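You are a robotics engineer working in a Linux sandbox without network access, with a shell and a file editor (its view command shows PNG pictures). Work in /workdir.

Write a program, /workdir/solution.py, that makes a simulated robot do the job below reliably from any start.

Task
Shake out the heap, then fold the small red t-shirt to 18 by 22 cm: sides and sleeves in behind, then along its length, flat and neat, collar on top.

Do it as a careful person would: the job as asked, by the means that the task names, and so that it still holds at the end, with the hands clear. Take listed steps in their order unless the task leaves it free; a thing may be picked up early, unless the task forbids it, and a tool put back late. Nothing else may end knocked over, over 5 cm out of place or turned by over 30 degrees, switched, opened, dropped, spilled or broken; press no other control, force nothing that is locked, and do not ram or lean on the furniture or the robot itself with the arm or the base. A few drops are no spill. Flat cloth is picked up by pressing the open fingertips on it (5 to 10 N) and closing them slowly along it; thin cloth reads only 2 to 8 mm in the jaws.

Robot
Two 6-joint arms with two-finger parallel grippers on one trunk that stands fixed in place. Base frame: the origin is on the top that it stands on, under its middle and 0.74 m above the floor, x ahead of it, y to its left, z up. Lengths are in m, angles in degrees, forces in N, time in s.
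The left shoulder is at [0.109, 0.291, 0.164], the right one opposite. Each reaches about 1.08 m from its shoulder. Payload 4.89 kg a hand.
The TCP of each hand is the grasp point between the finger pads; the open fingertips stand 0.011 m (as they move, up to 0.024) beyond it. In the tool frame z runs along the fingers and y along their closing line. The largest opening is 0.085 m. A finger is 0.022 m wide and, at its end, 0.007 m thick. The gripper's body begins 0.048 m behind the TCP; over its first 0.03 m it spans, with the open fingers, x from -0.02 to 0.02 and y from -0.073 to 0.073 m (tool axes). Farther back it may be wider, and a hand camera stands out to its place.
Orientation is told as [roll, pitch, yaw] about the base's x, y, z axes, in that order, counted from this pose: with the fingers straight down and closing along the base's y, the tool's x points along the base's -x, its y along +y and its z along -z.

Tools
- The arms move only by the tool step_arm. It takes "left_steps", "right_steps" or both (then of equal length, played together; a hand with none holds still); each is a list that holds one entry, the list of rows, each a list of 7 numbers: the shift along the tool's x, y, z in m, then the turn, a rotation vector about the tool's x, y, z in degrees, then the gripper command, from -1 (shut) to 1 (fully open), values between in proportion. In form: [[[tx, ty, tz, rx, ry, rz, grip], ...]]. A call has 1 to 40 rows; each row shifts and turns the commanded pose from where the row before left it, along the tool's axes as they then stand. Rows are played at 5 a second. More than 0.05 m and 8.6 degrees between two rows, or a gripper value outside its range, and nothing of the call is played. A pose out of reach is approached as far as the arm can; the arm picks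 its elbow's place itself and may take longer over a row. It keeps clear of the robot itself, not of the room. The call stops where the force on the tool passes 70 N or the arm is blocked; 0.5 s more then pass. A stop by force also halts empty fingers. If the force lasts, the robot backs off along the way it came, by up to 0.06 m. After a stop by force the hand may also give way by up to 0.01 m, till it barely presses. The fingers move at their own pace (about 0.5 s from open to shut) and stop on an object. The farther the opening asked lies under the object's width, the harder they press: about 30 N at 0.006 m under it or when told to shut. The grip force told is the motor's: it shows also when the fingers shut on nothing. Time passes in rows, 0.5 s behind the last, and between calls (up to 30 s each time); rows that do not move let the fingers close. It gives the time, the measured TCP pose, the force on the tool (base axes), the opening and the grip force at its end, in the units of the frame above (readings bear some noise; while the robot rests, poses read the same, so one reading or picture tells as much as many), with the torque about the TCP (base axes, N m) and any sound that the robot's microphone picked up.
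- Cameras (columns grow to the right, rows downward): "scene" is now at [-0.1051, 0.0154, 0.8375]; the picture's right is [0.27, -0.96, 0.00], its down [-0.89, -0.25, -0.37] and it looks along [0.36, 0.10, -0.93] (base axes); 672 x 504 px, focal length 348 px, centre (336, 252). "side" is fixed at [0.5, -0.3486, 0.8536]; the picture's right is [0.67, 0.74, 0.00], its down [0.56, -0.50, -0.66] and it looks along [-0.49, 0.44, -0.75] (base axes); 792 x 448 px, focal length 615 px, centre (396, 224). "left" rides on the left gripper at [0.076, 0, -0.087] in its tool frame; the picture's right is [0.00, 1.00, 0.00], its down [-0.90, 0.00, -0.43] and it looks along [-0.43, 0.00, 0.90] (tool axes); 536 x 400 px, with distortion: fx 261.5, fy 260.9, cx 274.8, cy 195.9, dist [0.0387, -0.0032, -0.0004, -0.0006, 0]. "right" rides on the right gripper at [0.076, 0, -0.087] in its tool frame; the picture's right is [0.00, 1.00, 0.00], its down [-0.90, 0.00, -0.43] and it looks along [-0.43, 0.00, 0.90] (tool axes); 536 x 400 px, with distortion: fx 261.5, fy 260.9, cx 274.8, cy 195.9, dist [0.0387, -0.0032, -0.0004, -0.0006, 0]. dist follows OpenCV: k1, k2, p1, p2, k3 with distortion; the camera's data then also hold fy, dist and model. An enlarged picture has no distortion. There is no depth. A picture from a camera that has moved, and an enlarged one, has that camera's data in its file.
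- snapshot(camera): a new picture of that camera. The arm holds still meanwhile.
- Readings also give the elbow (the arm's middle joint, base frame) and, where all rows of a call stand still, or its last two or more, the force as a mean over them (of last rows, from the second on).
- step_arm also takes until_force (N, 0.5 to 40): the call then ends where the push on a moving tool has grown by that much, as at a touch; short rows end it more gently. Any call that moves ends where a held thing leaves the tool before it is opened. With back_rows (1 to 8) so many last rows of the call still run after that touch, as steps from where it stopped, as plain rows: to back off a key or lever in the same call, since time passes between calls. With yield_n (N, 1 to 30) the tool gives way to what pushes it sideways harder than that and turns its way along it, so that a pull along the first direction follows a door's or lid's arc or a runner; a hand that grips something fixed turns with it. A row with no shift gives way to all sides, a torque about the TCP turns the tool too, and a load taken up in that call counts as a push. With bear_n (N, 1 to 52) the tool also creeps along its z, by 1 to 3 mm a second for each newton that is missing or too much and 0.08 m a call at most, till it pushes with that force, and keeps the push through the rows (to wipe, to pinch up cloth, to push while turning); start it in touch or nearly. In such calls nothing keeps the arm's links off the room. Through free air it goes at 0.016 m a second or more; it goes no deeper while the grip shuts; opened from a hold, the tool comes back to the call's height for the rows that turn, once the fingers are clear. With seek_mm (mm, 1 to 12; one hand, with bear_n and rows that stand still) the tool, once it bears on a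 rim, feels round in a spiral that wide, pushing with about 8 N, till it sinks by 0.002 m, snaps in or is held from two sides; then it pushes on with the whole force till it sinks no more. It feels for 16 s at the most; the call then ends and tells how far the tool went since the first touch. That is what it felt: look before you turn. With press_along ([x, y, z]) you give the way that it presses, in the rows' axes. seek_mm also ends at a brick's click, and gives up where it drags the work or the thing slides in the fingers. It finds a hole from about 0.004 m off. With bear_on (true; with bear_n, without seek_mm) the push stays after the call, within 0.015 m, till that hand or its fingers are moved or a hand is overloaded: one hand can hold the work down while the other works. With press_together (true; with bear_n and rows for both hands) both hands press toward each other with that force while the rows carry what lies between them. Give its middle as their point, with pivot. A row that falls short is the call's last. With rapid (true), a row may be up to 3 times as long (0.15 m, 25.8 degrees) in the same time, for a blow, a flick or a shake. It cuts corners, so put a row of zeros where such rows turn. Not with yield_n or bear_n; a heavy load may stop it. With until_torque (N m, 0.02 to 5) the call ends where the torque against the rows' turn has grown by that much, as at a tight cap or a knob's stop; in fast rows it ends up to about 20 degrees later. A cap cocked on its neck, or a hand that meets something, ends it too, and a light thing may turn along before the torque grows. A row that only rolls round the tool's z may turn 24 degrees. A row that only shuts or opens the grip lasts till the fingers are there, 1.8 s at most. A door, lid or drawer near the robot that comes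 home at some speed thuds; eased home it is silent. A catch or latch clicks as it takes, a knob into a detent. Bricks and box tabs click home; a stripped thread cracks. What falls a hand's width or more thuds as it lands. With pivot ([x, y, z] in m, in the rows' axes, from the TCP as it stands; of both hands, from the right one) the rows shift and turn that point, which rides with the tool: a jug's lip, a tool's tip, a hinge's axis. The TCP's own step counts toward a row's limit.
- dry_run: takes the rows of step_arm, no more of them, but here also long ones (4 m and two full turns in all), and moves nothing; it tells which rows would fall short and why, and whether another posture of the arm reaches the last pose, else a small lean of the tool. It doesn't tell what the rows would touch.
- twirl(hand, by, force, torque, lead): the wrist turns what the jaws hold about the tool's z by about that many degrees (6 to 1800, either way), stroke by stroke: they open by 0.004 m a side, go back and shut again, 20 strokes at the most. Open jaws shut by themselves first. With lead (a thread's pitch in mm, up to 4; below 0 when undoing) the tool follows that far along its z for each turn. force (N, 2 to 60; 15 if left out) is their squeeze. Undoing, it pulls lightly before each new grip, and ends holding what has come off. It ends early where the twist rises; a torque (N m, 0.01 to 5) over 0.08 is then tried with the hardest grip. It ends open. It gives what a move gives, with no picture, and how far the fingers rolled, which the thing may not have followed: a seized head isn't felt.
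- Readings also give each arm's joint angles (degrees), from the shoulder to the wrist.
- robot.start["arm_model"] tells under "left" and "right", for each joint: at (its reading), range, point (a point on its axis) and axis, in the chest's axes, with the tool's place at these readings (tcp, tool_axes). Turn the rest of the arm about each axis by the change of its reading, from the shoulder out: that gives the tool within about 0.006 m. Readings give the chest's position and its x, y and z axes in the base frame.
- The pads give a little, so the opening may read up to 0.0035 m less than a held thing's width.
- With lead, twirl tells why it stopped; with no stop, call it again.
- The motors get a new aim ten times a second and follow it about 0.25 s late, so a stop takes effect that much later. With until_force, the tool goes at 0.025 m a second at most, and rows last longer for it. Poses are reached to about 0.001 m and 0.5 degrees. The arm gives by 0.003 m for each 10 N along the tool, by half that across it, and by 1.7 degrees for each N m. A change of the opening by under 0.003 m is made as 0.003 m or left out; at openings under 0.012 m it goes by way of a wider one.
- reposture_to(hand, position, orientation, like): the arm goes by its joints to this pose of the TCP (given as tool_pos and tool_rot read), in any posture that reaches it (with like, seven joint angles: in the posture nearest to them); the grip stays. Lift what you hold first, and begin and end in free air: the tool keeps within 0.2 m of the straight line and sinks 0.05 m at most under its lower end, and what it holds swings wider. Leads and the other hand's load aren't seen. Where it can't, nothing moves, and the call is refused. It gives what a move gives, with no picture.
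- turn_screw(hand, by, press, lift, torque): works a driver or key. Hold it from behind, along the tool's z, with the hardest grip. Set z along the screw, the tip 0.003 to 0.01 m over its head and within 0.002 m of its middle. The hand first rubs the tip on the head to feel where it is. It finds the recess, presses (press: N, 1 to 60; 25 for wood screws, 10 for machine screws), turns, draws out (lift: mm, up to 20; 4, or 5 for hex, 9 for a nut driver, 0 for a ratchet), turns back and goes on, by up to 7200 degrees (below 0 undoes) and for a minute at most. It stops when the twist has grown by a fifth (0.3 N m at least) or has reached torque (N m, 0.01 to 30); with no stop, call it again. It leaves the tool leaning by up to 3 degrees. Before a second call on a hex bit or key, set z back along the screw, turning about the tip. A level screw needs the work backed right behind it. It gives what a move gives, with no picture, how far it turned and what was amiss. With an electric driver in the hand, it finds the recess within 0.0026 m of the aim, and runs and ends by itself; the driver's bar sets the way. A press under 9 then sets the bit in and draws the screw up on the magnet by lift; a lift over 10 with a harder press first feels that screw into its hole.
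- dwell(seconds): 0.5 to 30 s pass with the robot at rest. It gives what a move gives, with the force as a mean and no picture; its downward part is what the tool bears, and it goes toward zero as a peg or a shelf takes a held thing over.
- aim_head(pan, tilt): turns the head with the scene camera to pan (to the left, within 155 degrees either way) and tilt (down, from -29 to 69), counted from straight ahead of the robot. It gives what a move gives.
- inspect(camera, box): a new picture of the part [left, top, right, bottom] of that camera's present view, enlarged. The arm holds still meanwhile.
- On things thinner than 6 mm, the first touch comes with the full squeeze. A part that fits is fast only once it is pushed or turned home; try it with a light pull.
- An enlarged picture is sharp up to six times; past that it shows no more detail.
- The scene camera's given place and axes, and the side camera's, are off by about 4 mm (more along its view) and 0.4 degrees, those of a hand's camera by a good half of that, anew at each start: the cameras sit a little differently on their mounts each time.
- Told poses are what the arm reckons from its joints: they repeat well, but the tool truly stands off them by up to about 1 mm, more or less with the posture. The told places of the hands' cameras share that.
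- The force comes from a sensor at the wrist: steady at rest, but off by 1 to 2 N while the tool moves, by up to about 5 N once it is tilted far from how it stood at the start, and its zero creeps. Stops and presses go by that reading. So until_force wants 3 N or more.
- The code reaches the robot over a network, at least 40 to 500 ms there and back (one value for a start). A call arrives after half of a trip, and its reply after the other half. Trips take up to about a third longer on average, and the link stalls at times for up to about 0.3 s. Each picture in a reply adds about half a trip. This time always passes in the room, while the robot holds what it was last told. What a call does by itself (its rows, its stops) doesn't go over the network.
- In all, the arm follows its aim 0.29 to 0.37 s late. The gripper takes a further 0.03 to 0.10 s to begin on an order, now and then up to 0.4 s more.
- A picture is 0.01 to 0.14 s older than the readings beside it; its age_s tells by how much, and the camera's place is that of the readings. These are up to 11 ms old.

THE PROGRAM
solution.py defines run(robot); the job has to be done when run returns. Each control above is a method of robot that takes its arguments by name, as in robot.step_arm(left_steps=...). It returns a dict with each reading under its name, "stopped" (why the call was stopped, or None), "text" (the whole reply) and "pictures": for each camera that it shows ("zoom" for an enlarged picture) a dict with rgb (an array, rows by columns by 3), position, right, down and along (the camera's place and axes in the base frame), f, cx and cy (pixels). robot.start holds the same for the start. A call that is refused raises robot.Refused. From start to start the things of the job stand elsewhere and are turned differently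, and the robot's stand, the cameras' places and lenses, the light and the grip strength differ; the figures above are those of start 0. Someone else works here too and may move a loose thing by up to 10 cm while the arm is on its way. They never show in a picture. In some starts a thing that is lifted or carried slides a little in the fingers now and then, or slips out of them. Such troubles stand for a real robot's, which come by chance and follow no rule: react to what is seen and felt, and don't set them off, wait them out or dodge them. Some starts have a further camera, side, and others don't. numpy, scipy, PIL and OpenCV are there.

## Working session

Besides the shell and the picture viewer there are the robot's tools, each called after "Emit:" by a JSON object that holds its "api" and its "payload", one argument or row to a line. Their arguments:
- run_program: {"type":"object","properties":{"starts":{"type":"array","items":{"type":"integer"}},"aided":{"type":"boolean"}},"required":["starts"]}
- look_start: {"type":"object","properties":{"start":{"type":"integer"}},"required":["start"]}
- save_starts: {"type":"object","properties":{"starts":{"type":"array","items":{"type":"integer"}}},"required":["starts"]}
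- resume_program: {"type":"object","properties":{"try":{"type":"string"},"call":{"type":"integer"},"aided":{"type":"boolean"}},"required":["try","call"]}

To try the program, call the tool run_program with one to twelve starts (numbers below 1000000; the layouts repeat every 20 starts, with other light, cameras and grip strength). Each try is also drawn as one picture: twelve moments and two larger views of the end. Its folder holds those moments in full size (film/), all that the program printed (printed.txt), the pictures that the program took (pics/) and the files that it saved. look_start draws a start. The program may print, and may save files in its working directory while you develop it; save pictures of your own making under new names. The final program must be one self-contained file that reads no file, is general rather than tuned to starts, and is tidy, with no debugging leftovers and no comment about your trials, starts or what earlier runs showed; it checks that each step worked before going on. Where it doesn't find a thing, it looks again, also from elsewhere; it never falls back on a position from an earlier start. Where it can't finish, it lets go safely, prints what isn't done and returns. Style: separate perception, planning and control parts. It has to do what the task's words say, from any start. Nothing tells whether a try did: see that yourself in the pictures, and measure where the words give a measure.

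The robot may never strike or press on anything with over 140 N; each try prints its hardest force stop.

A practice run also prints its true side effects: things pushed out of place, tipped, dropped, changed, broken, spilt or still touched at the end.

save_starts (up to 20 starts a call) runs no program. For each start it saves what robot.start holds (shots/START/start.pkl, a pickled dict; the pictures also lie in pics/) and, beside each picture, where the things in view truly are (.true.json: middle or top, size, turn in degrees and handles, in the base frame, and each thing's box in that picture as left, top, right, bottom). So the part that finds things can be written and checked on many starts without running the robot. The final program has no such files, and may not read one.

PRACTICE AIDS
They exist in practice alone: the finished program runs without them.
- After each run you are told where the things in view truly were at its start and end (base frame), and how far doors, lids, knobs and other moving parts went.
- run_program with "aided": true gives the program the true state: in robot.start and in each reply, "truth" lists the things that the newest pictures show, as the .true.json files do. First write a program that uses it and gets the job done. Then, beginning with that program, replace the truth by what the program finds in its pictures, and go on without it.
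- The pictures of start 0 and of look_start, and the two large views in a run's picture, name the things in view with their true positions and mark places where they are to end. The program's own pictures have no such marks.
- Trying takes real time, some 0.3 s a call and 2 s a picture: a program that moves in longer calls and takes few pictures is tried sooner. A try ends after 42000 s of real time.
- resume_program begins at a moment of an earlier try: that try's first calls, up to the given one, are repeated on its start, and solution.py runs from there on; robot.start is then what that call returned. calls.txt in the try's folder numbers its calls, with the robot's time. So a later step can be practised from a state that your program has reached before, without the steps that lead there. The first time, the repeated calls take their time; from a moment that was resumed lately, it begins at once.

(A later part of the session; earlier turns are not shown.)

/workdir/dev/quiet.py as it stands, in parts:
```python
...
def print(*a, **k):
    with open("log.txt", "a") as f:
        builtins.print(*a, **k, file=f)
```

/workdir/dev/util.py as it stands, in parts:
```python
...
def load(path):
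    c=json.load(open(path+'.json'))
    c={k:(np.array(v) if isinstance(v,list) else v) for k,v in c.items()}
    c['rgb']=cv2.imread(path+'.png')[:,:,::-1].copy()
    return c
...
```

```bash
cd /workdir; for f in tap.py dbg.py quiet.py mock1.py res.sh tops.py sheet.py last.py t_feas.py t_lay.py; do echo "=== $f"; cat dev/$f; done; head -c 400 dev/ids.py; ls runs
```

```text
=== tap.py

import time
class Tap:
    """dev: logs every call"""
    def __init__(s, robot):
        s.r = robot; s.start = robot.start; s.Refused = robot.Refused; s.T = None; s.n = 0
        s.note(robot.start)
    def note(s, r):
        for t in r.get("truth", []) or []:
            if "shirt" in t["name"]:
                s.T = t
                print("   TRUTH", {k: v for k, v in t.items() if k not in ("name", "box")})
    def __getattr__(s, name):
        def call(**kw):
            t = time.time()
            r = getattr(s.r, name)(**kw)
            s.n += 1
            o = {k: v for k, v in kw.items() if not k.endswith("_steps")}
            n = len(kw["left_steps"][0]) if "left_steps" in kw else ""
            print("#%d" % s.n, name, n, o, "real %.0f" % (time.time() - t), "clock", r.get("clock"), r.get("stopped") or "")
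            if name == "step_arm":
                for h in HANDS:
                    print("     ", h[0], r[h + "_tool_pos"], r[h + "_tool_rot"], "F", r[h + "_contact_force"], "w", r[h + "_grip_width"], r[h + "_grip_force"])
                extra = [l for l in r["text"].split("\n") if not l.startswith(("left_", "right_", "clock", "chest", "head", "left joints", "right joints", "stopped"))]
                if extra: print("      TEXT", extra)
            elif kw.get("camera") == "scene":
                s.note(r)
            return r
        return call

=== dbg.py

def cnames():
    L=LINKS; n=[]
    n+=[f"{h} slack {k}" for h in "LR" for k in ("radius","near","reach","bend","roll")]
    n+=[f"{h} self {k}" for h in "LR" for k in L[5:]]
    n+=[f"{h} mast {k}" for h in "LR" for k in L[2:]]
    n+=[f"arm-arm L {k}" for k in L[1:]]
    n+=[f"{h} far {k} {e}" for h in "LR" for k in L[1:] for e in (0,1)]
    n+=[f"{h} rightwall {k} {e}" for h in "LR" for k in L[1:] for e in (0,1)]
    n+=[f"{h} thing {k} {e}" for h in "LR" for e in (0,1) for k in L[5:]]
    n+=[f"{h} table {k} {e}" for h in "LR" for e in (0,1) for k in L[5:-1]]
    return n
_relax=relax; _cl=clearances; _last=[None]
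def clearances(states, room):
    c=_cl(states, room)
    if len(c)==_last[0]: _last.append((states,c))
    return c
def relax(path, give, room):
    _last[:]=[len(path)]
    try: return _relax(path, give, room)
    except Setback:
        for tag,(s,c) in (("first",_last[1]),("last",_last[-1])):
            r,k=np.unravel_index(c.argmin(),c.shape)
            print("  DBG",tag,"row",r,"of",len(path),cnames()[k],round(c[r,k],3),s[r,:,:3].round(3).tolist(),np.degrees(s[r,:,3:]).round().tolist())
        raise
=== quiet.py

import builtins
def print(*a, **k):
    with open("log.txt", "a") as f:
        builtins.print(*a, **k, file=f)
=== mock1.py
import sys, pickle, json, copy, runpy, numpy as np, cv2
from scipy.spatial.transform import Rotation as Rot
sys.path.insert(0,'/workdir/dev')
import kin, util
RD=np.diag([-1.,1,-1]); H=('left','right')
half=[(0.154,0),(0.15,0.28),(0.165,0.255),(0.215,0.31),(0.135,0.388),(0.055,0.43),(0.03,0.418),(0,0.416)]
poly=np.array(half+[(-a,b) for a,b in half[::-1]])
G=np.stack(np.meshgrid(np.arange(-.23,.23,.002),np.arange(0,.44,.002)),-1).reshape(-1,2)
G=G[[cv2.pointPolygonTest(poly.astype(np.float32),(float(a),float(b)),False)>=0 for a,b in G]]
KEY=np.array([(0.15,0),(-0.15,0),(0.225,0.32),(-0.225,0.32),(0,0.41)])
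G=np.vstack([KEY,G])
import os; FACE=int(os.environ.get('FACE',0))
class Mock:
    class Refused(Exception): pass
    def __init__(s,i,noise=0):
        s.start=pickle.load(open(f'/workdir/shots/{i}/start.pkl','rb'))
        s.start['truth']=json.load(open(f'/workdir/shots/{i}/pics/000_scene.true.json'))['things']
        s.st={k:v for k,v in s.start.items() if k not in('pictures','arm_model')}
        s.P={h:(np.array(s.st[h+'_tool_pos']),Rot.from_euler('xyz',s.st[h+'_tool_rot'],degrees=True).as_matrix()@RD) for h in H}
        s.pts=None; s.face=FACE; s.lays=0; s.held=None; s.high=False; s.rng=np.random.default_rng(i); s.noise=noise
        s.scene=s.start['pictures']['scene']; s.st['stopped']=None
    def tips(s): return np.array([s.P[h][0]+0.0247*s.P[h][1][:,2] for h in H])
    def reply(s):
        r=copy.deepcopy(s.st); r['pictures']={}; return r
    def aim_head(s,pan,tilt): return s.reply()
    def dwell(s,seconds): s.st['clock']+=seconds; return s.reply()
    def cloth(s):
        if s.held is not None and s.high:
            t=s.tips(); u=(t[0]-t[1])/np.linalg.norm(t[0]-t[1]); m=t.mean(0)
            d=np.abs(G[:,1]-0.29) if s.lays==0 else G[:,1]
            p=m+G[:,:1]*u-d[:,None]*[0,0,1]; p[:,0]+=np.minimum(p[:,2],0); p[:,2]=np.maximum(p[:,2],0.003); return p
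        if s.pts is not None: return np.c_[s.pts,np.full(len(s.pts),0.003)]
    def render(s,cam):
        cam=dict(cam); c=s.cloth(); h,w=cam['rgb'].shape[:2]
        if c is None:
            g=np.stack(np.meshgrid(np.arange(0,.5,.002),np.arange(-.2,.3,.002)),-1).reshape(-1,2); g=np.c_[g,np.full(len(g),.003)]
            uv=util.project(s.scene,g).astype(int); p=s.scene['rgb'][uv[:,1].clip(0,503),uv[:,0].clip(0,671)].astype(float)
            c=g[(p[:,1]<0.5*p[:,0])&(p[:,1]-p[:,2]<0.27*(p[:,0]-p[:,2]))]
        im=np.zeros((h,w,3),np.uint8); im[:]=(170,135,85); m=np.zeros((h,w),np.uint8)
        c=c[(c-cam['position'])@cam['along']>0.03]
        uv=util.project(cam,c).astype(int); k=(uv[:,0]>=0)&(uv[:,0]<w)&(uv[:,1]>=0)&(uv[:,1]<h); m[uv[k,1],uv[k,0]]=1
        m=cv2.morphologyEx(m,cv2.MORPH_CLOSE,np.ones((7,7),np.uint8)); im[m>0]=(180,55,50)
        if s.pts is not None and s.lays>=2 and (s.lays+s.face)%2:
            q=np.abs(G[:,1]-(0.422-0.06*np.maximum(1-(G[:,0]/0.062)**2,0)**0.75))<0.002; q&=np.abs(G[:,0])<0.06
            for a,b in util.project(cam,s.cloth()[q]).astype(int): cv2.circle(im,(int(a),int(b)),1,(130,40,35),-1)
        cam['rgb']=im; return cam
    def truth(s):
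        if s.pts is None: return s.st['truth']
        return [dict(name='shirt',own_corners=np.c_[s.pts[:4],np.zeros(4)].round(3).tolist(),neck=[*s.pts[4].round(3),0])]
    def snapshot(s,camera):
        cam=dict(s.start['pictures'][camera])
        if camera in H:
            p,R=s.P[camera]; cam.update(position=p+R@[.076,0,-.087],right=R@[0,1,0],down=R@[-.9026,0,-.4305],along=R@[-.4305,0,.9026])
        if camera!='scene' or s.pts is not None: cam=s.render(cam)
        return dict(stopped=None,text='',truth=s.truth(),pictures={camera:cam})
    def inspect(s,camera,box):
        json.dumps(box); cam=dict(s.scene); l,t,r,b=box; k=min(672/(r-l),504/(b-t))
        cam.update(f=cam['f']*k,cx=(cam['cx']-l)*k,cy=(cam['cy']-t)*k)
        return dict(stopped=None,text='',truth=s.truth(),pictures={'zoom':s.render(cam)})
    def step_arm(s,left_steps=None,right_steps=None,rapid=False,until_force=None,bear_n=None,**kw):
        st={h:x[0] for h,x in (('left',left_steps),('right',right_steps)) if x}
        assert len({len(x) for x in st.values()})==1
        n=len(next(iter(st.values()))); assert 1<=n<=40
        P=s.P; k=3 if rapid else 1; w=[1,1,0,0]; s.st['stopped']=None
        for i in range(n):
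            for h,x in st.items():
                r=x[i]; json.dumps(r)
                assert np.linalg.norm(r[:3])<=0.05*k and np.linalg.norm(r[3:6])<=8.6*k and -1<=r[6]<=1,(h,i,r)
                p,R=P[h]; P[h]=(p+R@r[:3],R@Rot.from_rotvec(r[3:6],degrees=True).as_matrix()); s.st[h+'_grip_width']=(r[6]+1)/2*0.085
            t=s.tips(); shut=s.st['left_grip_width']<0.001
            if shut and s.held is None and t[:,2].max()<0.03: s.held=t; s.high=False
            if s.held is not None:
                if shut: s.high|=t[:,2].min()>0.35
                else: s.drop(t)
            if s.held is not None:
                for h in H: s.st[h+'_grip_width']=0.0035
            C={h:kin.posture(h,*P[h]) for h in P}
            if any(c is None for c in C.values()): print('!! unreachable',i,{h:P[h][0] for h in P}); continue
            e=[kin.extent(c[0]) for c in C.values()]
            w=[min(w[0],*[kin.selfgap(c[0])[0] for c in C.values()]),min(w[1],kin.pairgap(C['left'][0],C['right'][0])[0]),max(w[2],e[0][0],e[1][0]),min(w[3],e[1][1])]
            if until_force and (t[:,2].min()<0.003 or (s.high and s.held is not None and np.linalg.norm(t[0]-t[1])>(0.45 if s.lays==0 else 0.27))):
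                s.st['stopped']='the force on the tool changed by as much as was asked'; n=i+1; break
        if w[0]<0.035 or w[1]<0.015 or w[3]<-0.585: print('!! tight',np.round(w,3),{h:P[h][0].round(3) for h in P})
        for h,(p,R) in P.items():
            s.st[h+'_tool_pos']=p.round(4).tolist(); s.st[h+'_tool_rot']=Rot.from_matrix(R@RD).as_euler('xyz',degrees=True).round(1).tolist()
        s.st['clock']=round(s.st['clock']+n*0.2+0.8,1)
        return s.reply()
    def drop(s,t):
        a,b=s.held[:,:2],t[:,:2]; s.held=None
        if s.high:
            u=(b[0]-b[1])/np.linalg.norm(b[0]-b[1]); m=b.mean(0)+s.noise*s.rng.normal(size=2)*0.008
            th=s.noise*s.rng.normal()*0.04; u=u*np.cos(th)+np.array([-u[1],u[0]])*np.sin(th)
            v=np.array([-u[1],u[0]])
            if s.lays==0: s.pts=m+G[:,:1]*u+np.abs(G[:,1:]-0.29)*v*(-np.sign(v[0]))
            else: s.pts=m+G[:,:1]*u+(G[:,1:]-0.01)*v*np.sign(v[1])
            s.lays+=1
        elif s.pts is not None and np.linalg.norm(b-a,axis=1).min()>0.06:
            a=a+0.015*(b-a)/np.linalg.norm(b-a,axis=1)[:,None]; m=(a+b)/2; u=(m[0]-m[1])/np.linalg.norm(m[0]-m[1]); nrm=np.array([-u[1],u[0]]); nrm*=np.sign(nrm@(a-b).mean(0))
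            d=(s.pts-m[0])@nrm; s.pts=s.pts-2*np.maximum(d,0)[:,None]*nrm
        s.high=False
if __name__=='__main__':
    for i in map(int,sys.argv[1:]):
        m=Mock(i,1); runpy.run_path('/workdir/solution.py')['run'](m); print('== mock',i,'clock',m.st['clock'])
=== res.sh
#!/bin/bash
cd /workdir; date; f=$(ls -d runs/$1*|head -1)/log.txt; grep "^final\|SETBACK\|^shift\|^widths\|TEXT\|^edges\|^shirt" $f | cut -c1-200; grep TRUTH $f | grep -o "'top_z': [0-9.]*\|'neck.*" | paste - - | uniq | tail -${2:-3}
=== tops.py
import sys,glob; sys.path.insert(0,'/workdir/dev')
from util import *
# tops.py run starts idx cols [scale] : top views of zoom pictures with 5 cm grid ticks
run,starts,idx,cols=sys.argv[1:5]; res=float(sys.argv[5]) if len(sys.argv)>5 else 0.00125
box=eval(sys.argv[6]) if len(sys.argv)>6 else (0.1,0.62,-0.24,0.34)
ims=[]
for s in starts.split(','):
    fs=sorted(glob.glob(f'/workdir/runs/{run}_start{s}/pics/*zoom.png')); prev=None
    for i in map(int,idx.split(',')):
        if not -len(fs)<=i<len(fs): ims.append(np.zeros((10,10,3),np.uint8)); continue
        c=load(fs[i][:-4]); im=top(c,*box,res,0.004)
        f=im.astype(float); m=((f[...,1]<0.56*f[...,2])&(f[...,1]-f[...,0]<0.27*(f[...,2]-f[...,0]))&(f[...,2]>35)).astype(np.uint8)
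        im=np.clip(im*(170/np.median(f[...,2][m>0])),0,255).astype(np.uint8)
        if prev is not None: cv2.drawContours(im,prev,-1,(255,255,0),1)
        prev=[max(cv2.findContours(m,cv2.RETR_EXTERNAL,cv2.CHAIN_APPROX_NONE)[0],key=len)]
        for x in np.arange(0.1,0.65,0.05):
            for y in np.arange(-0.25,0.4,0.05): cv2.circle(im,(int((box[3]-y)/res),int((box[1]-x)/res)),1,(255,255,255),-1)
        cv2.putText(im,f'{s}:{fs[i].split("/")[-1][:3]}',(5,20),0,0.6,(0,255,0),2); ims.append(im)
h,w=max(i.shape[0] for i in ims),max(i.shape[1] for i in ims)
cv2.imwrite('/workdir/dev/v.jpg',grid(ims,int(cols),(w,h)),[1,90])
=== sheet.py
import sys,glob; sys.path.insert(0,'/workdir/dev')
from util import *
# sheet.py run starts(comma) kind indices(comma) cols w h
run,starts,kind,idx=sys.argv[1:5]; cols,w,h=map(int,sys.argv[5:8])
ims=[]
for s in starts.split(','):
    fs=sorted(glob.glob(f'/workdir/runs/{run}_start{s}/pics/*{kind}.png'))
    for i in (range(len(fs)) if idx=='all' else map(int,idx.split(','))):
        if -len(fs)<=i<len(fs):
            im=cv2.imread(fs[i])
            if len(sys.argv)>8:
                l,t,r,b=map(int,sys.argv[8].split(',')); im=im[t:b,l:r].copy()
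            cv2.putText(im,f'{s}:{fs[i].split("/")[-1][:3]}',(5,25),0,im.shape[1]/700,(0,255,0),2); ims.append(im)
        else: ims.append(np.zeros((h,w,3),np.uint8))
cv2.imwrite('/workdir/dev/v.jpg',grid(ims,cols,(w,h)),[1,88])
=== last.py
import sys,glob; sys.path.insert(0,'/workdir/dev')
from util import *
# last.py dir kinds:idx ... -> one row
d=sorted(glob.glob(f'/workdir/runs/{sys.argv[1]}*'))[0]; ims=[]
for a in sys.argv[2:]:
    k,i=a.split(':'); ims.append(cv2.imread(sorted(glob.glob(f'{d}/pics/*{k}.png'))[int(i)]))
cv2.imwrite('/workdir/dev/v.jpg',grid(ims,min(3,len(ims)),(560,420)),[1,88])
=== t_feas.py
import sys,time; sys.path.insert(0,'/workdir/dev')
exec(open('/workdir/dev/S.py').read())
import pickle,glob,util
from multiprocessing import Pool
DBG=len(sys.argv)>2
if DBG: exec(open('/workdir/dev/dbg.py').read())
def room(i):
    c=util.load(sorted(glob.glob(f'/workdir/runs/009_start{i}/pics/*scene.png'))[1][:-4])
    class R: start=pickle.load(open(f'/workdir/shots/{i}/start.pkl','rb'))
    return Room(c,robot_capsules(Arms(R).state))
RO={i:room(i) for i in (0,2)}
def one(a):
    i,x,y,th,kind=a; R=RO[i]
    body=Frame(np.array([x,y]),np.array([-math.sin(th),math.cos(th)]))
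    body=Frame(body.origin-0.2*body.along+[0,0.2],body.along)
    if kind[0]=='P':
        grips=[Grip(body.place(0.28,s*0.195),heading(body.left if kind=='Pr' else body.along)) for s in (1,-1)]
        carry=lambda p: spread_path(p,body,0.325,0.235)
    elif kind[0]=='S':
        s=1 if kind=='Sn' else -1; out=s*body.left
        grips=[drawn_in(Grip(body.place(a,s*l),heading(out)),-out,R) for a,l in ((0.32,0.222),(0.016,0.146))]
        carry=lambda p: fold_path(p,body.place(0,s*0.09),-out,0.017,0.7,0.014)
    else:
        grips=[Grip(body.place(0.41,s*0.072),heading(body.along)) for s in (1,-1)]
        carry=lambda p: fold_path(p,body.place(0.215,0),-body.along,0.02,math.radians(float(kind[1:])),0.022)
    WS=[]
    def c2(p): WS.append(carry(p)); return WS[-1]
    try:
        h,p,path=plan_pinch(grips,c2,R); W=[w[1:] for w in WS if len(w)==len(path)+1]; w=min(W,key=lambda w:np.abs(w-path).sum())
        return '%2.0f/%2.0f'%(np.degrees(np.abs(p[:,3:5]).max()),np.degrees(np.abs(wrap(path-w))[:,:,3:].max()))
    except Setback: return ' --- '
if __name__=='__main__':
  if DBG: print(one(eval(sys.argv[2]))); sys.exit()
  with Pool(2) as P:
    for kind in sys.argv[1].split(','):
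        for i,xs in ((0,(0.295,0.315,0.335,0.355)),(2,(0.335,0.355,0.375))):
            for x in xs:
                print(kind,i,x,' '.join(P.map(one,[(i,x,y,th,kind) for y in (-0.2,-0.17) for th in (-0.09,0,0.09)])))
=== t_lay.py
import sys,time; sys.path.insert(0,'/workdir/dev')
exec(open('/workdir/dev/S.py').read())
import pickle
if len(sys.argv)>1: exec(open('/workdir/dev/dbg.py').read())
import glob,util
def room(i):
    c=util.load(sorted(glob.glob(f'/workdir/runs/009_start{i}/pics/*scene.png'))[1][:-4])
    class R: start=pickle.load(open(f'/workdir/shots/{i}/start.pkl','rb'))
    return Room(c,robot_capsules(Arms(R).state))
for i,xs in ((0,(0.31,0.33)),(2,(0.345,0.365))):
 R=room(i); print(R.far)
 for x in xs:
  for ang in (1,-1):
    out=[]
    for y0,y1,tilt in ((0.24,-0.17,0),(0.28,-0.17,0),(0.31,-0.17,0),(0.34,-0.17,0),(0.24,-0.19,0),(0.24,-0.21,0),(0.24,-0.23,0),(0.24,-0.17,25),(0.24,-0.19,25)):
          best=None
          for yl,yr in itertools.product((90,-90),repeat=2):
            st=np.array([[0.4,0.05+.15,0.52,0,0,math.radians(yl)],[0.4,0.05-.15,0.52,0,0,math.radians(yr)]])
            w=lay_wish(st,np.array([x,y0]),np.array([x,y1]),ang*math.pi/2,0.41,math.radians(tilt))
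            try:
                p=lay_path(w,R); b=(np.degrees(np.abs(p-w)[:,:,3:]).max(),1000*np.abs(p-w)[:,:,:2].max(),np.degrees(np.abs(p-w)[-1,:,3:]).max()); best=b if best is None else min(best,b)
            except Setback: pass
          out.append('   --   ' if best is None else '%2.0f/%2.0f/%2.0f'%best)
    print(x,'%2d'%ang,out)

IDS = {(0.539, 0.4574, 0.3305): 0, (0.5064, 0.3688, 0.3645): 1, (0.5185, 0.3588, 0.3179): 2, (0.5197, 0.3051, 0.3383): 3, (0.4682, 0.3083, 0.3246): 4, (0.4673, 0.3103, 0.3704): 5, (0.4527, 0.3315, 0.3112): 6, (0.4733, 0.4235, 0.3513): 7, (0.5337, 0.4353, 0.3402): 8, (0.4661, 0.3892, 0.2649): 9, (0.6255, 0.4323, 0.291): 10, (0.6132, 0.4833, 0.3233): 11, (0.5192, 0.3907, 0.3418): 12, (0.5506, 0.423002_start1
003_start2
004_start1
004_start3
004_start4
004_start7
005_start0
006_start1
006_start10
006_start11
006_start12
006_start15
006_start17
006_start2
006_start3
006_start4
006_start5
006_start7
006_start9
007_start0
007_start1
007_start12
007_start13
007_start14
007_start2
007_start3
007_start4
007_start5
007_start6
007_start7
007_start9
008_start1
008_start10
008_start14
008_start19
009_start0
009_start1
009_start10
009_start11
009_start2
009_start3
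009_start4
009_start5
009_start6
009_start7
009_start8
009_start9
010_start0
010_start1
010_start10
010_start11
010_start2
010_start3
010_start4
010_start5
010_start6
010_start7
010_start8
010_start9
011_start9
012_start9
```

```bash
cd /workdir; python3 dev/tops.py 010 0,2,9,10 0,2,4,-3,-2,-1 6 0.002; ls runs/010_start9 runs/010_start9/pics | head -80; grep -v "^   TRUTH\|^     " runs/010_start9/log.txt | cut -c1-160 | head -120
```

```text
runs/010_start9:
calls.txt
film
film.png
log.txt
pics
printed.txt
solution.py

runs/010_start9/pics:
000_left.json
000_left.png
000_right.json
000_right.png
000_scene.json
000_scene.png
000_side.json
000_side.png
002_scene.json
002_scene.png
005_zoom.json
005_zoom.png
008_left.json
008_left.png
009_right.json
009_right.png
018_zoom.json
018_zoom.png
023_zoom.json
023_zoom.png
026_left.json
026_left.png
027_right.json
027_right.png
036_zoom.json
036_zoom.png
043_zoom.json
043_zoom.png
046_left.json
046_left.png
047_right.json
047_right.png
056_zoom.json
056_zoom.png
063_zoom.json
063_zoom.png
065_left.json
065_left.png
066_right.json
066_right.png
073_scene.json
073_scene.png
077_zoom.json
077_zoom.png
080_left.json
080_left.png
081_right.json
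081_right.png
087_left.json
087_left.png
088_right.json
088_right.png
092_zoom.json
092_zoom.png
094_left.json
094_left.png
095_right.json
095_right.png
101_left.json
101_left.png
102_right.json
102_right.png
105_zoom.json
105_zoom.png
108_left.json
108_left.png
109_right.json
109_right.png
115_left.json
115_left.png
variant 9 ('a', 0.32, 0.1, 't', 0.1, (0.04, 55), (0.04, 0))
#1 aim_head  {'pan': 0, 'tilt': 58} real 3 clock 1.3 
#2 snapshot  {'camera': 'scene'} real 2 clock None 
room 0.6680000000000008 -0.5319999999999998
#3 step_arm 7 {} real 7 clock 3.6 
#4 step_arm 2 {} real 3 clock 4.8 
#5 inspect  {'camera': 'scene', 'box': [184, 194, 450, 392]} real 2 clock None 
pinch [[0.1818, 0.1545], [0.2905, -0.0314]] [[0.0, 0.0, 87.0], [0.0, 0.0, -58.0]]
#6 step_arm 14 {} real 10 clock 8.5 
#7 snapshot  {'camera': 'left'} real 3 clock None 
#8 snapshot  {'camera': 'right'} real 2 clock None 
shift [0.002 0.   ] 0.935
#9 step_arm 3 {} real 22 clock 10.1 
#10 step_arm 6 {'until_force': 4} real 97 clock 12.2 stopped in row 6 (right hand): the force on the tool changed by as much as was asked; the commanded pose no
#11 step_arm 6 {'bear_n': 6} real 108 clock 14.5 
widths [0.0042 0.0034]
#12 step_arm 16 {} real 247 clock 18.4 
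#13 step_arm 33 {'until_force': 3} real 234 clock 24.6 stopped in row 28 (left hand): the force on the tool changed by as much as was asked; the commanded pose 
span 0.47081962555759627 True
#14 step_arm 10 {'rapid': True} real 84 clock 27.4 
#15 inspect  {'camera': 'scene', 'box': [112, 90, 497, 264]} real 4 clock None 
hang length 0.2721673235217544 area 0.09352575
#16 step_arm 21 {} real 153 clock 32.5 
#17 step_arm 2 {} real 31 clock 33.8 
#18 step_arm 11 {} real 23 clock 36.7 
#19 inspect  {'camera': 'scene', 'box': [184, 194, 450, 392]} real 1 clock None 
shirt True False origin [0.271 0.016] along [0.999 0.05 ] len 0.292 seam 0.006 area 0.1007 [[0.277, 0.257], [0.26, -0.216]]
pinch [[0.2818, 0.1639], [0.2985, -0.128]] [[0.0, -0.0, 94.0], [0.0, 0.0, 94.0]]
#20 step_arm 28 {} real 16 clock 43.5 
#21 snapshot  {'camera': 'left'} real 2 clock None 
#22 snapshot  {'camera': 'right'} real 1 clock None 
shift [ 0.005 -0.001] 0.976
#23 step_arm 3 {} real 3 clock 45.1 
#24 step_arm 4 {'until_force': 4} real 35 clock 46.8 stopped in row 4 (left hand): the force on the tool changed by as much as was asked; the commanded pose now
#25 step_arm 6 {'bear_n': 6} real 227 clock 54.9 
widths [0.0027 0.003 ]
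#26 step_arm 15 {} real 109 clock 58.6 
#27 step_arm 7 {'until_force': 3} real 81 clock 60.4 stopped in row 6 (right hand): the force on the tool changed by as much as was asked; the commanded pose no
span 0.32396151193982115 True
#28 step_arm 10 {'rapid': True} real 100 clock 63.1 
#29 inspect  {'camera': 'scene', 'box': [112, 90, 497, 264]} real 5 clock None 
hang length 0.4140932304931564 area 0.13507425
lay end [[0.506, -0.175, 0.012], [0.19, -0.175, 0.012]] [[0.0, 0.0, 0.0], [-4.0, 7.0, 0.0]]
#30 step_arm 40 {} real 437 clock 72.8 
#31 step_arm 1 {} real 28 clock 73.7 
#32 step_arm 2 {} real 30 clock 75.0 
#33 step_arm 20 {} real 45 clock 79.8 
#34 inspect  {'camera': 'scene', 'box': [184, 194, 450, 392]} real 3 clock None 
shirt True True origin [ 0.342 -0.216] along [0.036 0.999] len 0.435 seam 0.039 area 0.1440 [[0.329, 0.239], [0.331, -0.239]]
pinch [[0.1936, -0.194], [0.4858, -0.2012]] [[0.0, -0.0, -1.0], [0.0, 5.0, 173.0]]
#35 step_arm 27 {} real 19 clock 87.2 
#36 snapshot  {'camera': 'left'} real 2 clock None 
#37 snapshot  {'camera': 'right'} real 2 clock None 
shift [0.004 0.001] 0.951
#38 step_arm 3 {} real 23 clock 89.7 
#39 step_arm 4 {'until_force': 4} real 56 clock 91.3 stopped in row 4 (right hand): the force on the tool changed by as much as was asked; the commanded pose no
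#40 step_arm 6 {'bear_n': 6} real 93 clock 94.2 
widths [0.0027 0.003 ]
#41 step_arm 22 {} real 129 clock 99.3 
#42 step_arm 7 {'until_force': 3} real 37 clock 100.9 stopped in row 5 (left hand): the force on the tool changed by as much as was asked; the commanded pose no
span 0.31686518352648546 True
#43 step_arm 10 {'rapid': True} real 160 clock 103.7 
#44 inspect  {'camera': 'scene', 'box': [112, 90, 497, 264]} real 8 clock None 
hang length 0.41649170433325855 area 0.136629
lay end [[0.503, -0.175, 0.012], [0.193, -0.175, 0.012]] [[0.0, -0.0, -179.0], [-4.0, 8.0, -0.0]]
#45 step_arm 40 {} real 544 clock 112.8 
#46 step_arm 4 {} real 69 clock 114.4 
#47 step_arm 2 {} real 61 clock 115.7 
#48 step_arm 21 {} real 50 clock 120.6 
#49 inspect  {'camera': 'scene', 'box': [184, 194, 450, 392]} real 2 clock None 
shirt True True origin [ 0.355 -0.208] along [-0.056  0.998] len 0.433 seam 0.007 area 0.1426 [[0.33, 0.237], [0.334, -0.236]]
pinch [[0.5578, 0.1325], [0.1145, 0.1046]] [[0.0, 0.0, 24.0], [0.0, 9.0, -14.0]]
#50 step_arm 18 {} real 9 clock 125.3 
#51 snapshot  {'camera': 'left'} real 1 clock None 
#52 snapshot  {'camera': 'right'} real 1 clock None 
shift [ 0.005 -0.003] 0.973
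#53 step_arm 3 {} real 7 clock 126.9 
#54 step_arm 6 {'until_force': 4} real 39 clock 128.9 stopped in row 6 (right hand): the force on the tool changed by as much as was asked; the commanded pose n
#55 step_arm 6 {'bear_n': 6} real 96 clock 131.4 
widths [0.0034 0.0034]
#56 step_arm 1 {} real 38 clock 132.3 
#57 step_arm 3 {'until_force': 3} real 68 clock 133.7 
spread 0.47095958660678106 False
#58 snapshot  {'camera': 'scene'} real 5 clock None 
#59 step_arm 1 {} real 39 clock 134.8 
#60 step_arm 2 {} real 29 clock 136.1 
#61 step_arm 19 {} real 17 clock 140.7 
#62 inspect  {'camera': 'scene', 'box': [184, 194, 450, 392]} real 1 clock None 
shirt True True origin [ 0.35  -0.195] along [-0.053  0.999] len 0.420 seam 0.007 area 0.1425 [[0.32, 0.248], [0.319, -0.255]]
side 1 edge 0.15445017726066865 sleeve [0.32  0.248]
pinch [[0.0992, 0.1106], [0.208, -0.1817]] [[0.0, -0.0, -87.0], [0.0, -4.0, -87.0]]
#63 step_arm 18 {} real 10 clock 145.2 
#64 snapshot  {'camera': 'left'} real 2 clock None 
#65 snapshot  {'camera': 'right'} real 1 clock None 
shift [ 0.003 -0.004] 0.943
#66 step_arm 4 {} real 3 clock 147.1 
#67 step_arm 5 {'until_force': 4} real 22 clock 149.0 stopped in row 5 (right hand): the force on the tool changed by as much as was asked; the commanded pose n
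#68 step_arm 6 {'bear_n': 6} real 176 clock 156.5 
widths [0.0027 0.0019]
fold line [ 0.2625 -0.1998] [0.999 0.053] end [[0.3749, 0.1212, 0.014], [0.2978, -0.1811, 0.014]] [[-48.0, -0.0, -87.0], [-48.0, -5.0, -87.0]]
#69 step_arm 16 {} real 80 clock 160.4 
#70 snapshot  {'camera': 'left'} real 4 clock None 
#71 snapshot  {'camera': 'right'} real 6 clock None 
#72 step_arm 2 {} real 35 clock 162.0 
#73 step_arm 14 {} real 39 clock 165.5 
#74 inspect  {'camera': 'scene', 'box': [184, 194, 450, 392]} real 2 clock None 
edges [np.float64(0.0899), np.float64(0.0924), np.float64(0.0948), np.float64(0.0889), np.float64(0.0863)] [np.float64(0.1484), np.float64(0.1475), np.float64(0
side -1 edge 0.14808670792854461 sleeve [ 0.317 -0.242]
pinch [[0.5615, 0.132], [0.4849, -0.1809]] [[0.0, -0.0, -87.0], [0.0, 0.0, -87.0]]
#75 step_arm 9 {} real 6 clock 168.3 
#76 snapshot  {'camera': 'left'} real 1 clock None 
#77 snapshot  {'camera': 'right'} real 1 clock None 
shift [-0.001 -0.005] 0.919
#78 step_arm 3 {} real 7 clock 170.0 
#79 step_arm 5 {'until_force': 4} real 32 clock 171.9 stopped in row 5 (left hand): the force on the tool changed by as much as was asked; the commanded pose no
#80 step_arm 6 {'bear_n': 6} real 167 clock 179.4 
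widths [0.003  0.0023]
fold line [ 0.4382 -0.1904] [-0.999 -0.053] end [[0.3003, 0.1132, 0.014], [0.4098, -0.1899, 0.014]] [[48.0, -0.0, -87.0], [48.0, -0.0, -87.0]]
#81 step_arm 15 {} real 91 clock 183.1 
#82 snapshot  {'camera': 'left'} real 4 clock None 
```

View /workdir/dev/v.jpg

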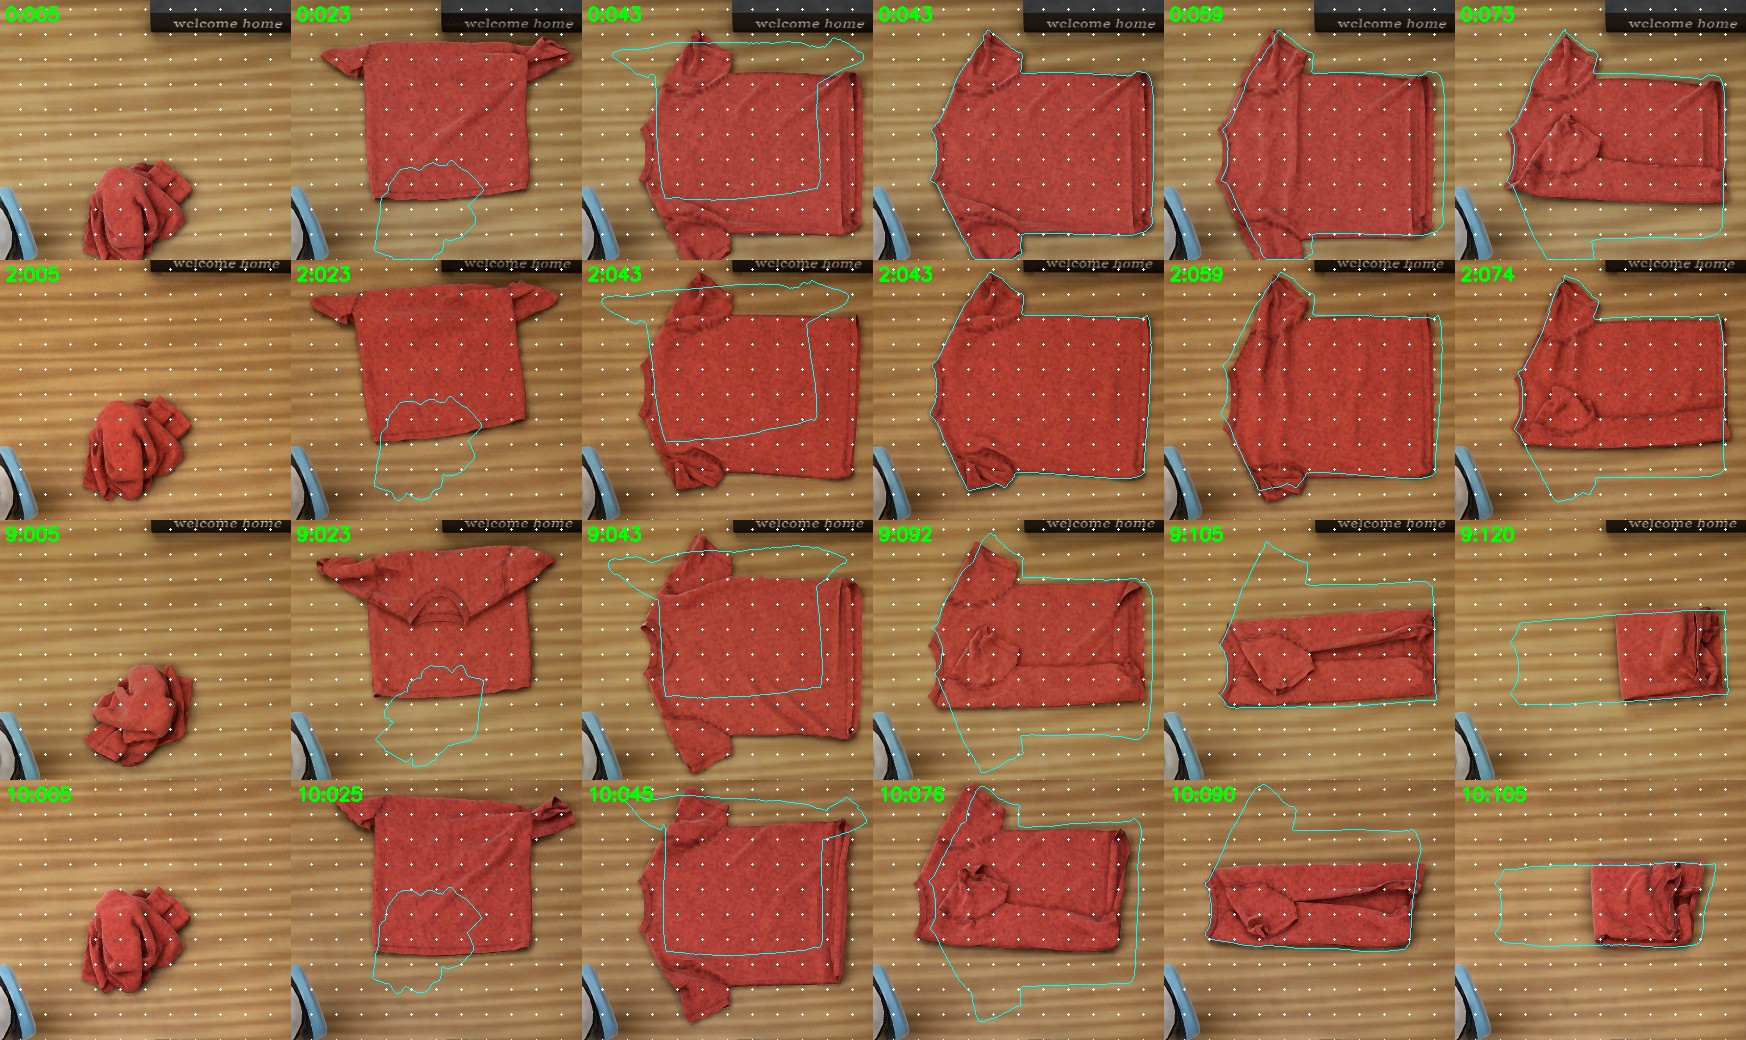

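```bash
cd /workdir; grep TRUTH runs/012_start9/log.txt | tail -1 | cut -c1-1800; echo; grep TRUTH runs/010_start9/log.txt | sed -n '9p;11p' | cut -c1-1500; echo; cat runs/012_start9/printed.txt | tail -20 | cut -c1-600; python3 dev/last.py 012 zoom:-2 zoom:-1
```

```text
   TRUTH {'centre': [0.339, -0.067, 0.017], 'corners': [[0.277, -0.204, 0.002], [0.438, -0.19, 0.002], [0.418, 0.024, 0.009], [0.255, 0.006, 0.013]], 'top_z': 0.057, 'own_corners': [[0.4, -0.194, 0.011], [0.34, -0.177, 0.016], [0.352, -0.026, 0.042], [0.306, -0.091, 0.015]], 'lies_open': 0.26, 'neck': [0.261, -0.081, 0.018]}

   TRUTH {'centre': [0.346, 0.014, 0.004], 'corners': [[0.196, -0.187, 0.008], [0.502, -0.191, 0.016], [0.574, 0.133, 0.007], [0.105, 0.109, 0.007]], 'top_z': 0.032, 'own_corners': [[0.498, -0.188, 0.03], [0.216, -0.186, 0.024], [0.116, 0.11, 0.009], [0.558, 0.132, 0.013]], 'lies_open': 0.94, 'neck': [0.335, 0.208, 0.003]}
   TRUTH {'centre': [0.343, 0.023, 0.004], 'corners': [[0.191, -0.173, 0.009], [0.496, -0.192, 0.011], [0.584, 0.137, 0.01], [0.088, 0.11, 0.006]], 'top_z': 0.024, 'own_corners': [[0.492, -0.185, 0.019], [0.212, -0.172, 0.024], [0.1, 0.108, 0.008], [0.575, 0.131, 0.015]], 'lies_open': 0.94, 'neck': [0.333, 0.209, 0.003]}
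```

View /workdir/runs/012_start9/film.png

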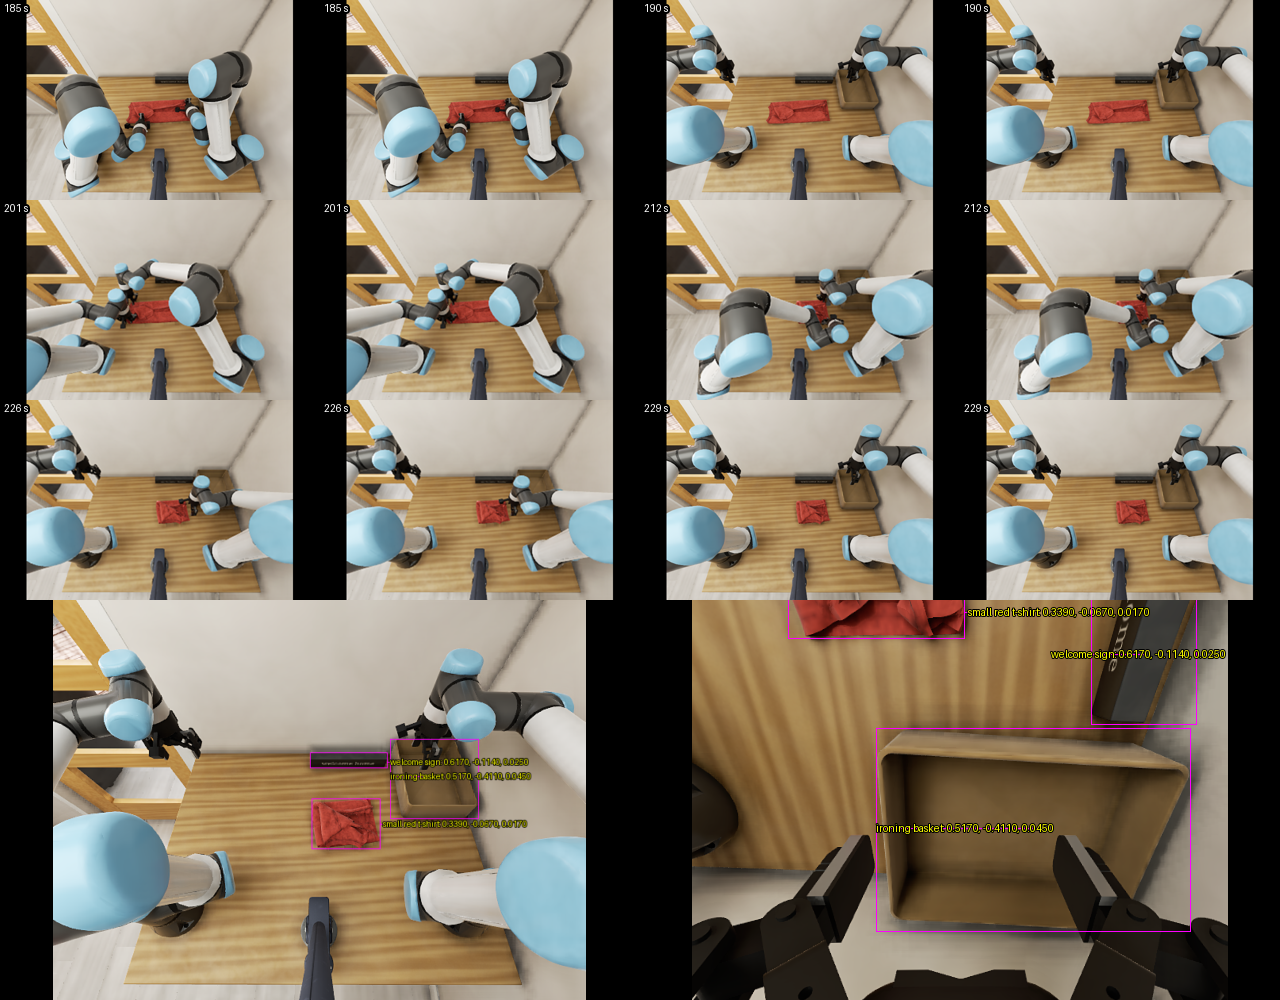

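```bash
cd /workdir; python3 dev/last.py 011 zoom:-2 zoom:-1; grep TRUTH runs/011_start9/log.txt | tail -2 | cut -c1-600; cat runs/011_start9/printed.txt | tail -20 | cut -c1-600; python3 - <<'E'
import json,glob
print(json.load(open('/workdir/shots/0/pics/000_scene.true.json')))
E
```

```text
   TRUTH {'centre': [0.346, 0.02, 0.008], 'corners': [[0.275, -0.207, 0.002], [0.436, -0.2, 0.004], [0.417, 0.209, 0.009], [0.255, 0.211, 0.011]], 'top_z': 0.03, 'own_corners': [[0.395, -0.194, 0.013], [0.342, -0.181, 0.017], [0.403, 0.121, 0.011], [0.279, 0.116, 0.014]], 'lies_open': 0.48, 'neck': [0.33, 0.213, 0.005]}
   TRUTH {'centre': [0.356, -0.077, 0.016], 'corners': [[0.275, -0.193, 0.002], [0.441, -0.18, 0.013], [0.426, 0.024, 0.011], [0.261, 0.007, 0.019]], 'top_z': 0.048, 'own_corners': [[0.401, -0.178, 0.018], [0.347, -0.168, 0.01], [0.409, -0.091, 0.023], [0.392, -0.045, 0.009]], 'lies_open': 0.24, 'neck': [0.361, -0.155, 0.022]}
{'time_s': 0.0, 'things': [{'name': 'small red t-shirt', 'centre': [0.188, 0.07, 0.032], 'corners': [[0.236, -0.047, 0.008], [0.286, 0.026, 0.002], [0.117, 0.17, 0.004], [0.087, 0.121, 0.004]], 'top_z': 0.111, 'own_corners': [[0.109, 0.066, 0.001], [0.181, 0.075, 0.001], [0.237, -0.028, 0.001], [0.133, 0.147, 0.001]], 'lies_open': 0.2, 'neck': [0.272, 0.048, 0.005], 'box': [299, 226, 396, 301]}, {'name': 'welcome sign', 'centre': [0.567, -0.114, 0.025], 'size': [0.3, 0.036, 0.05], 'yaw': -90.0, 'tilt': 0, 'foot_top_z': [0.0, 0.05], 'box': [390, 132, 504, 177]}]}
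```

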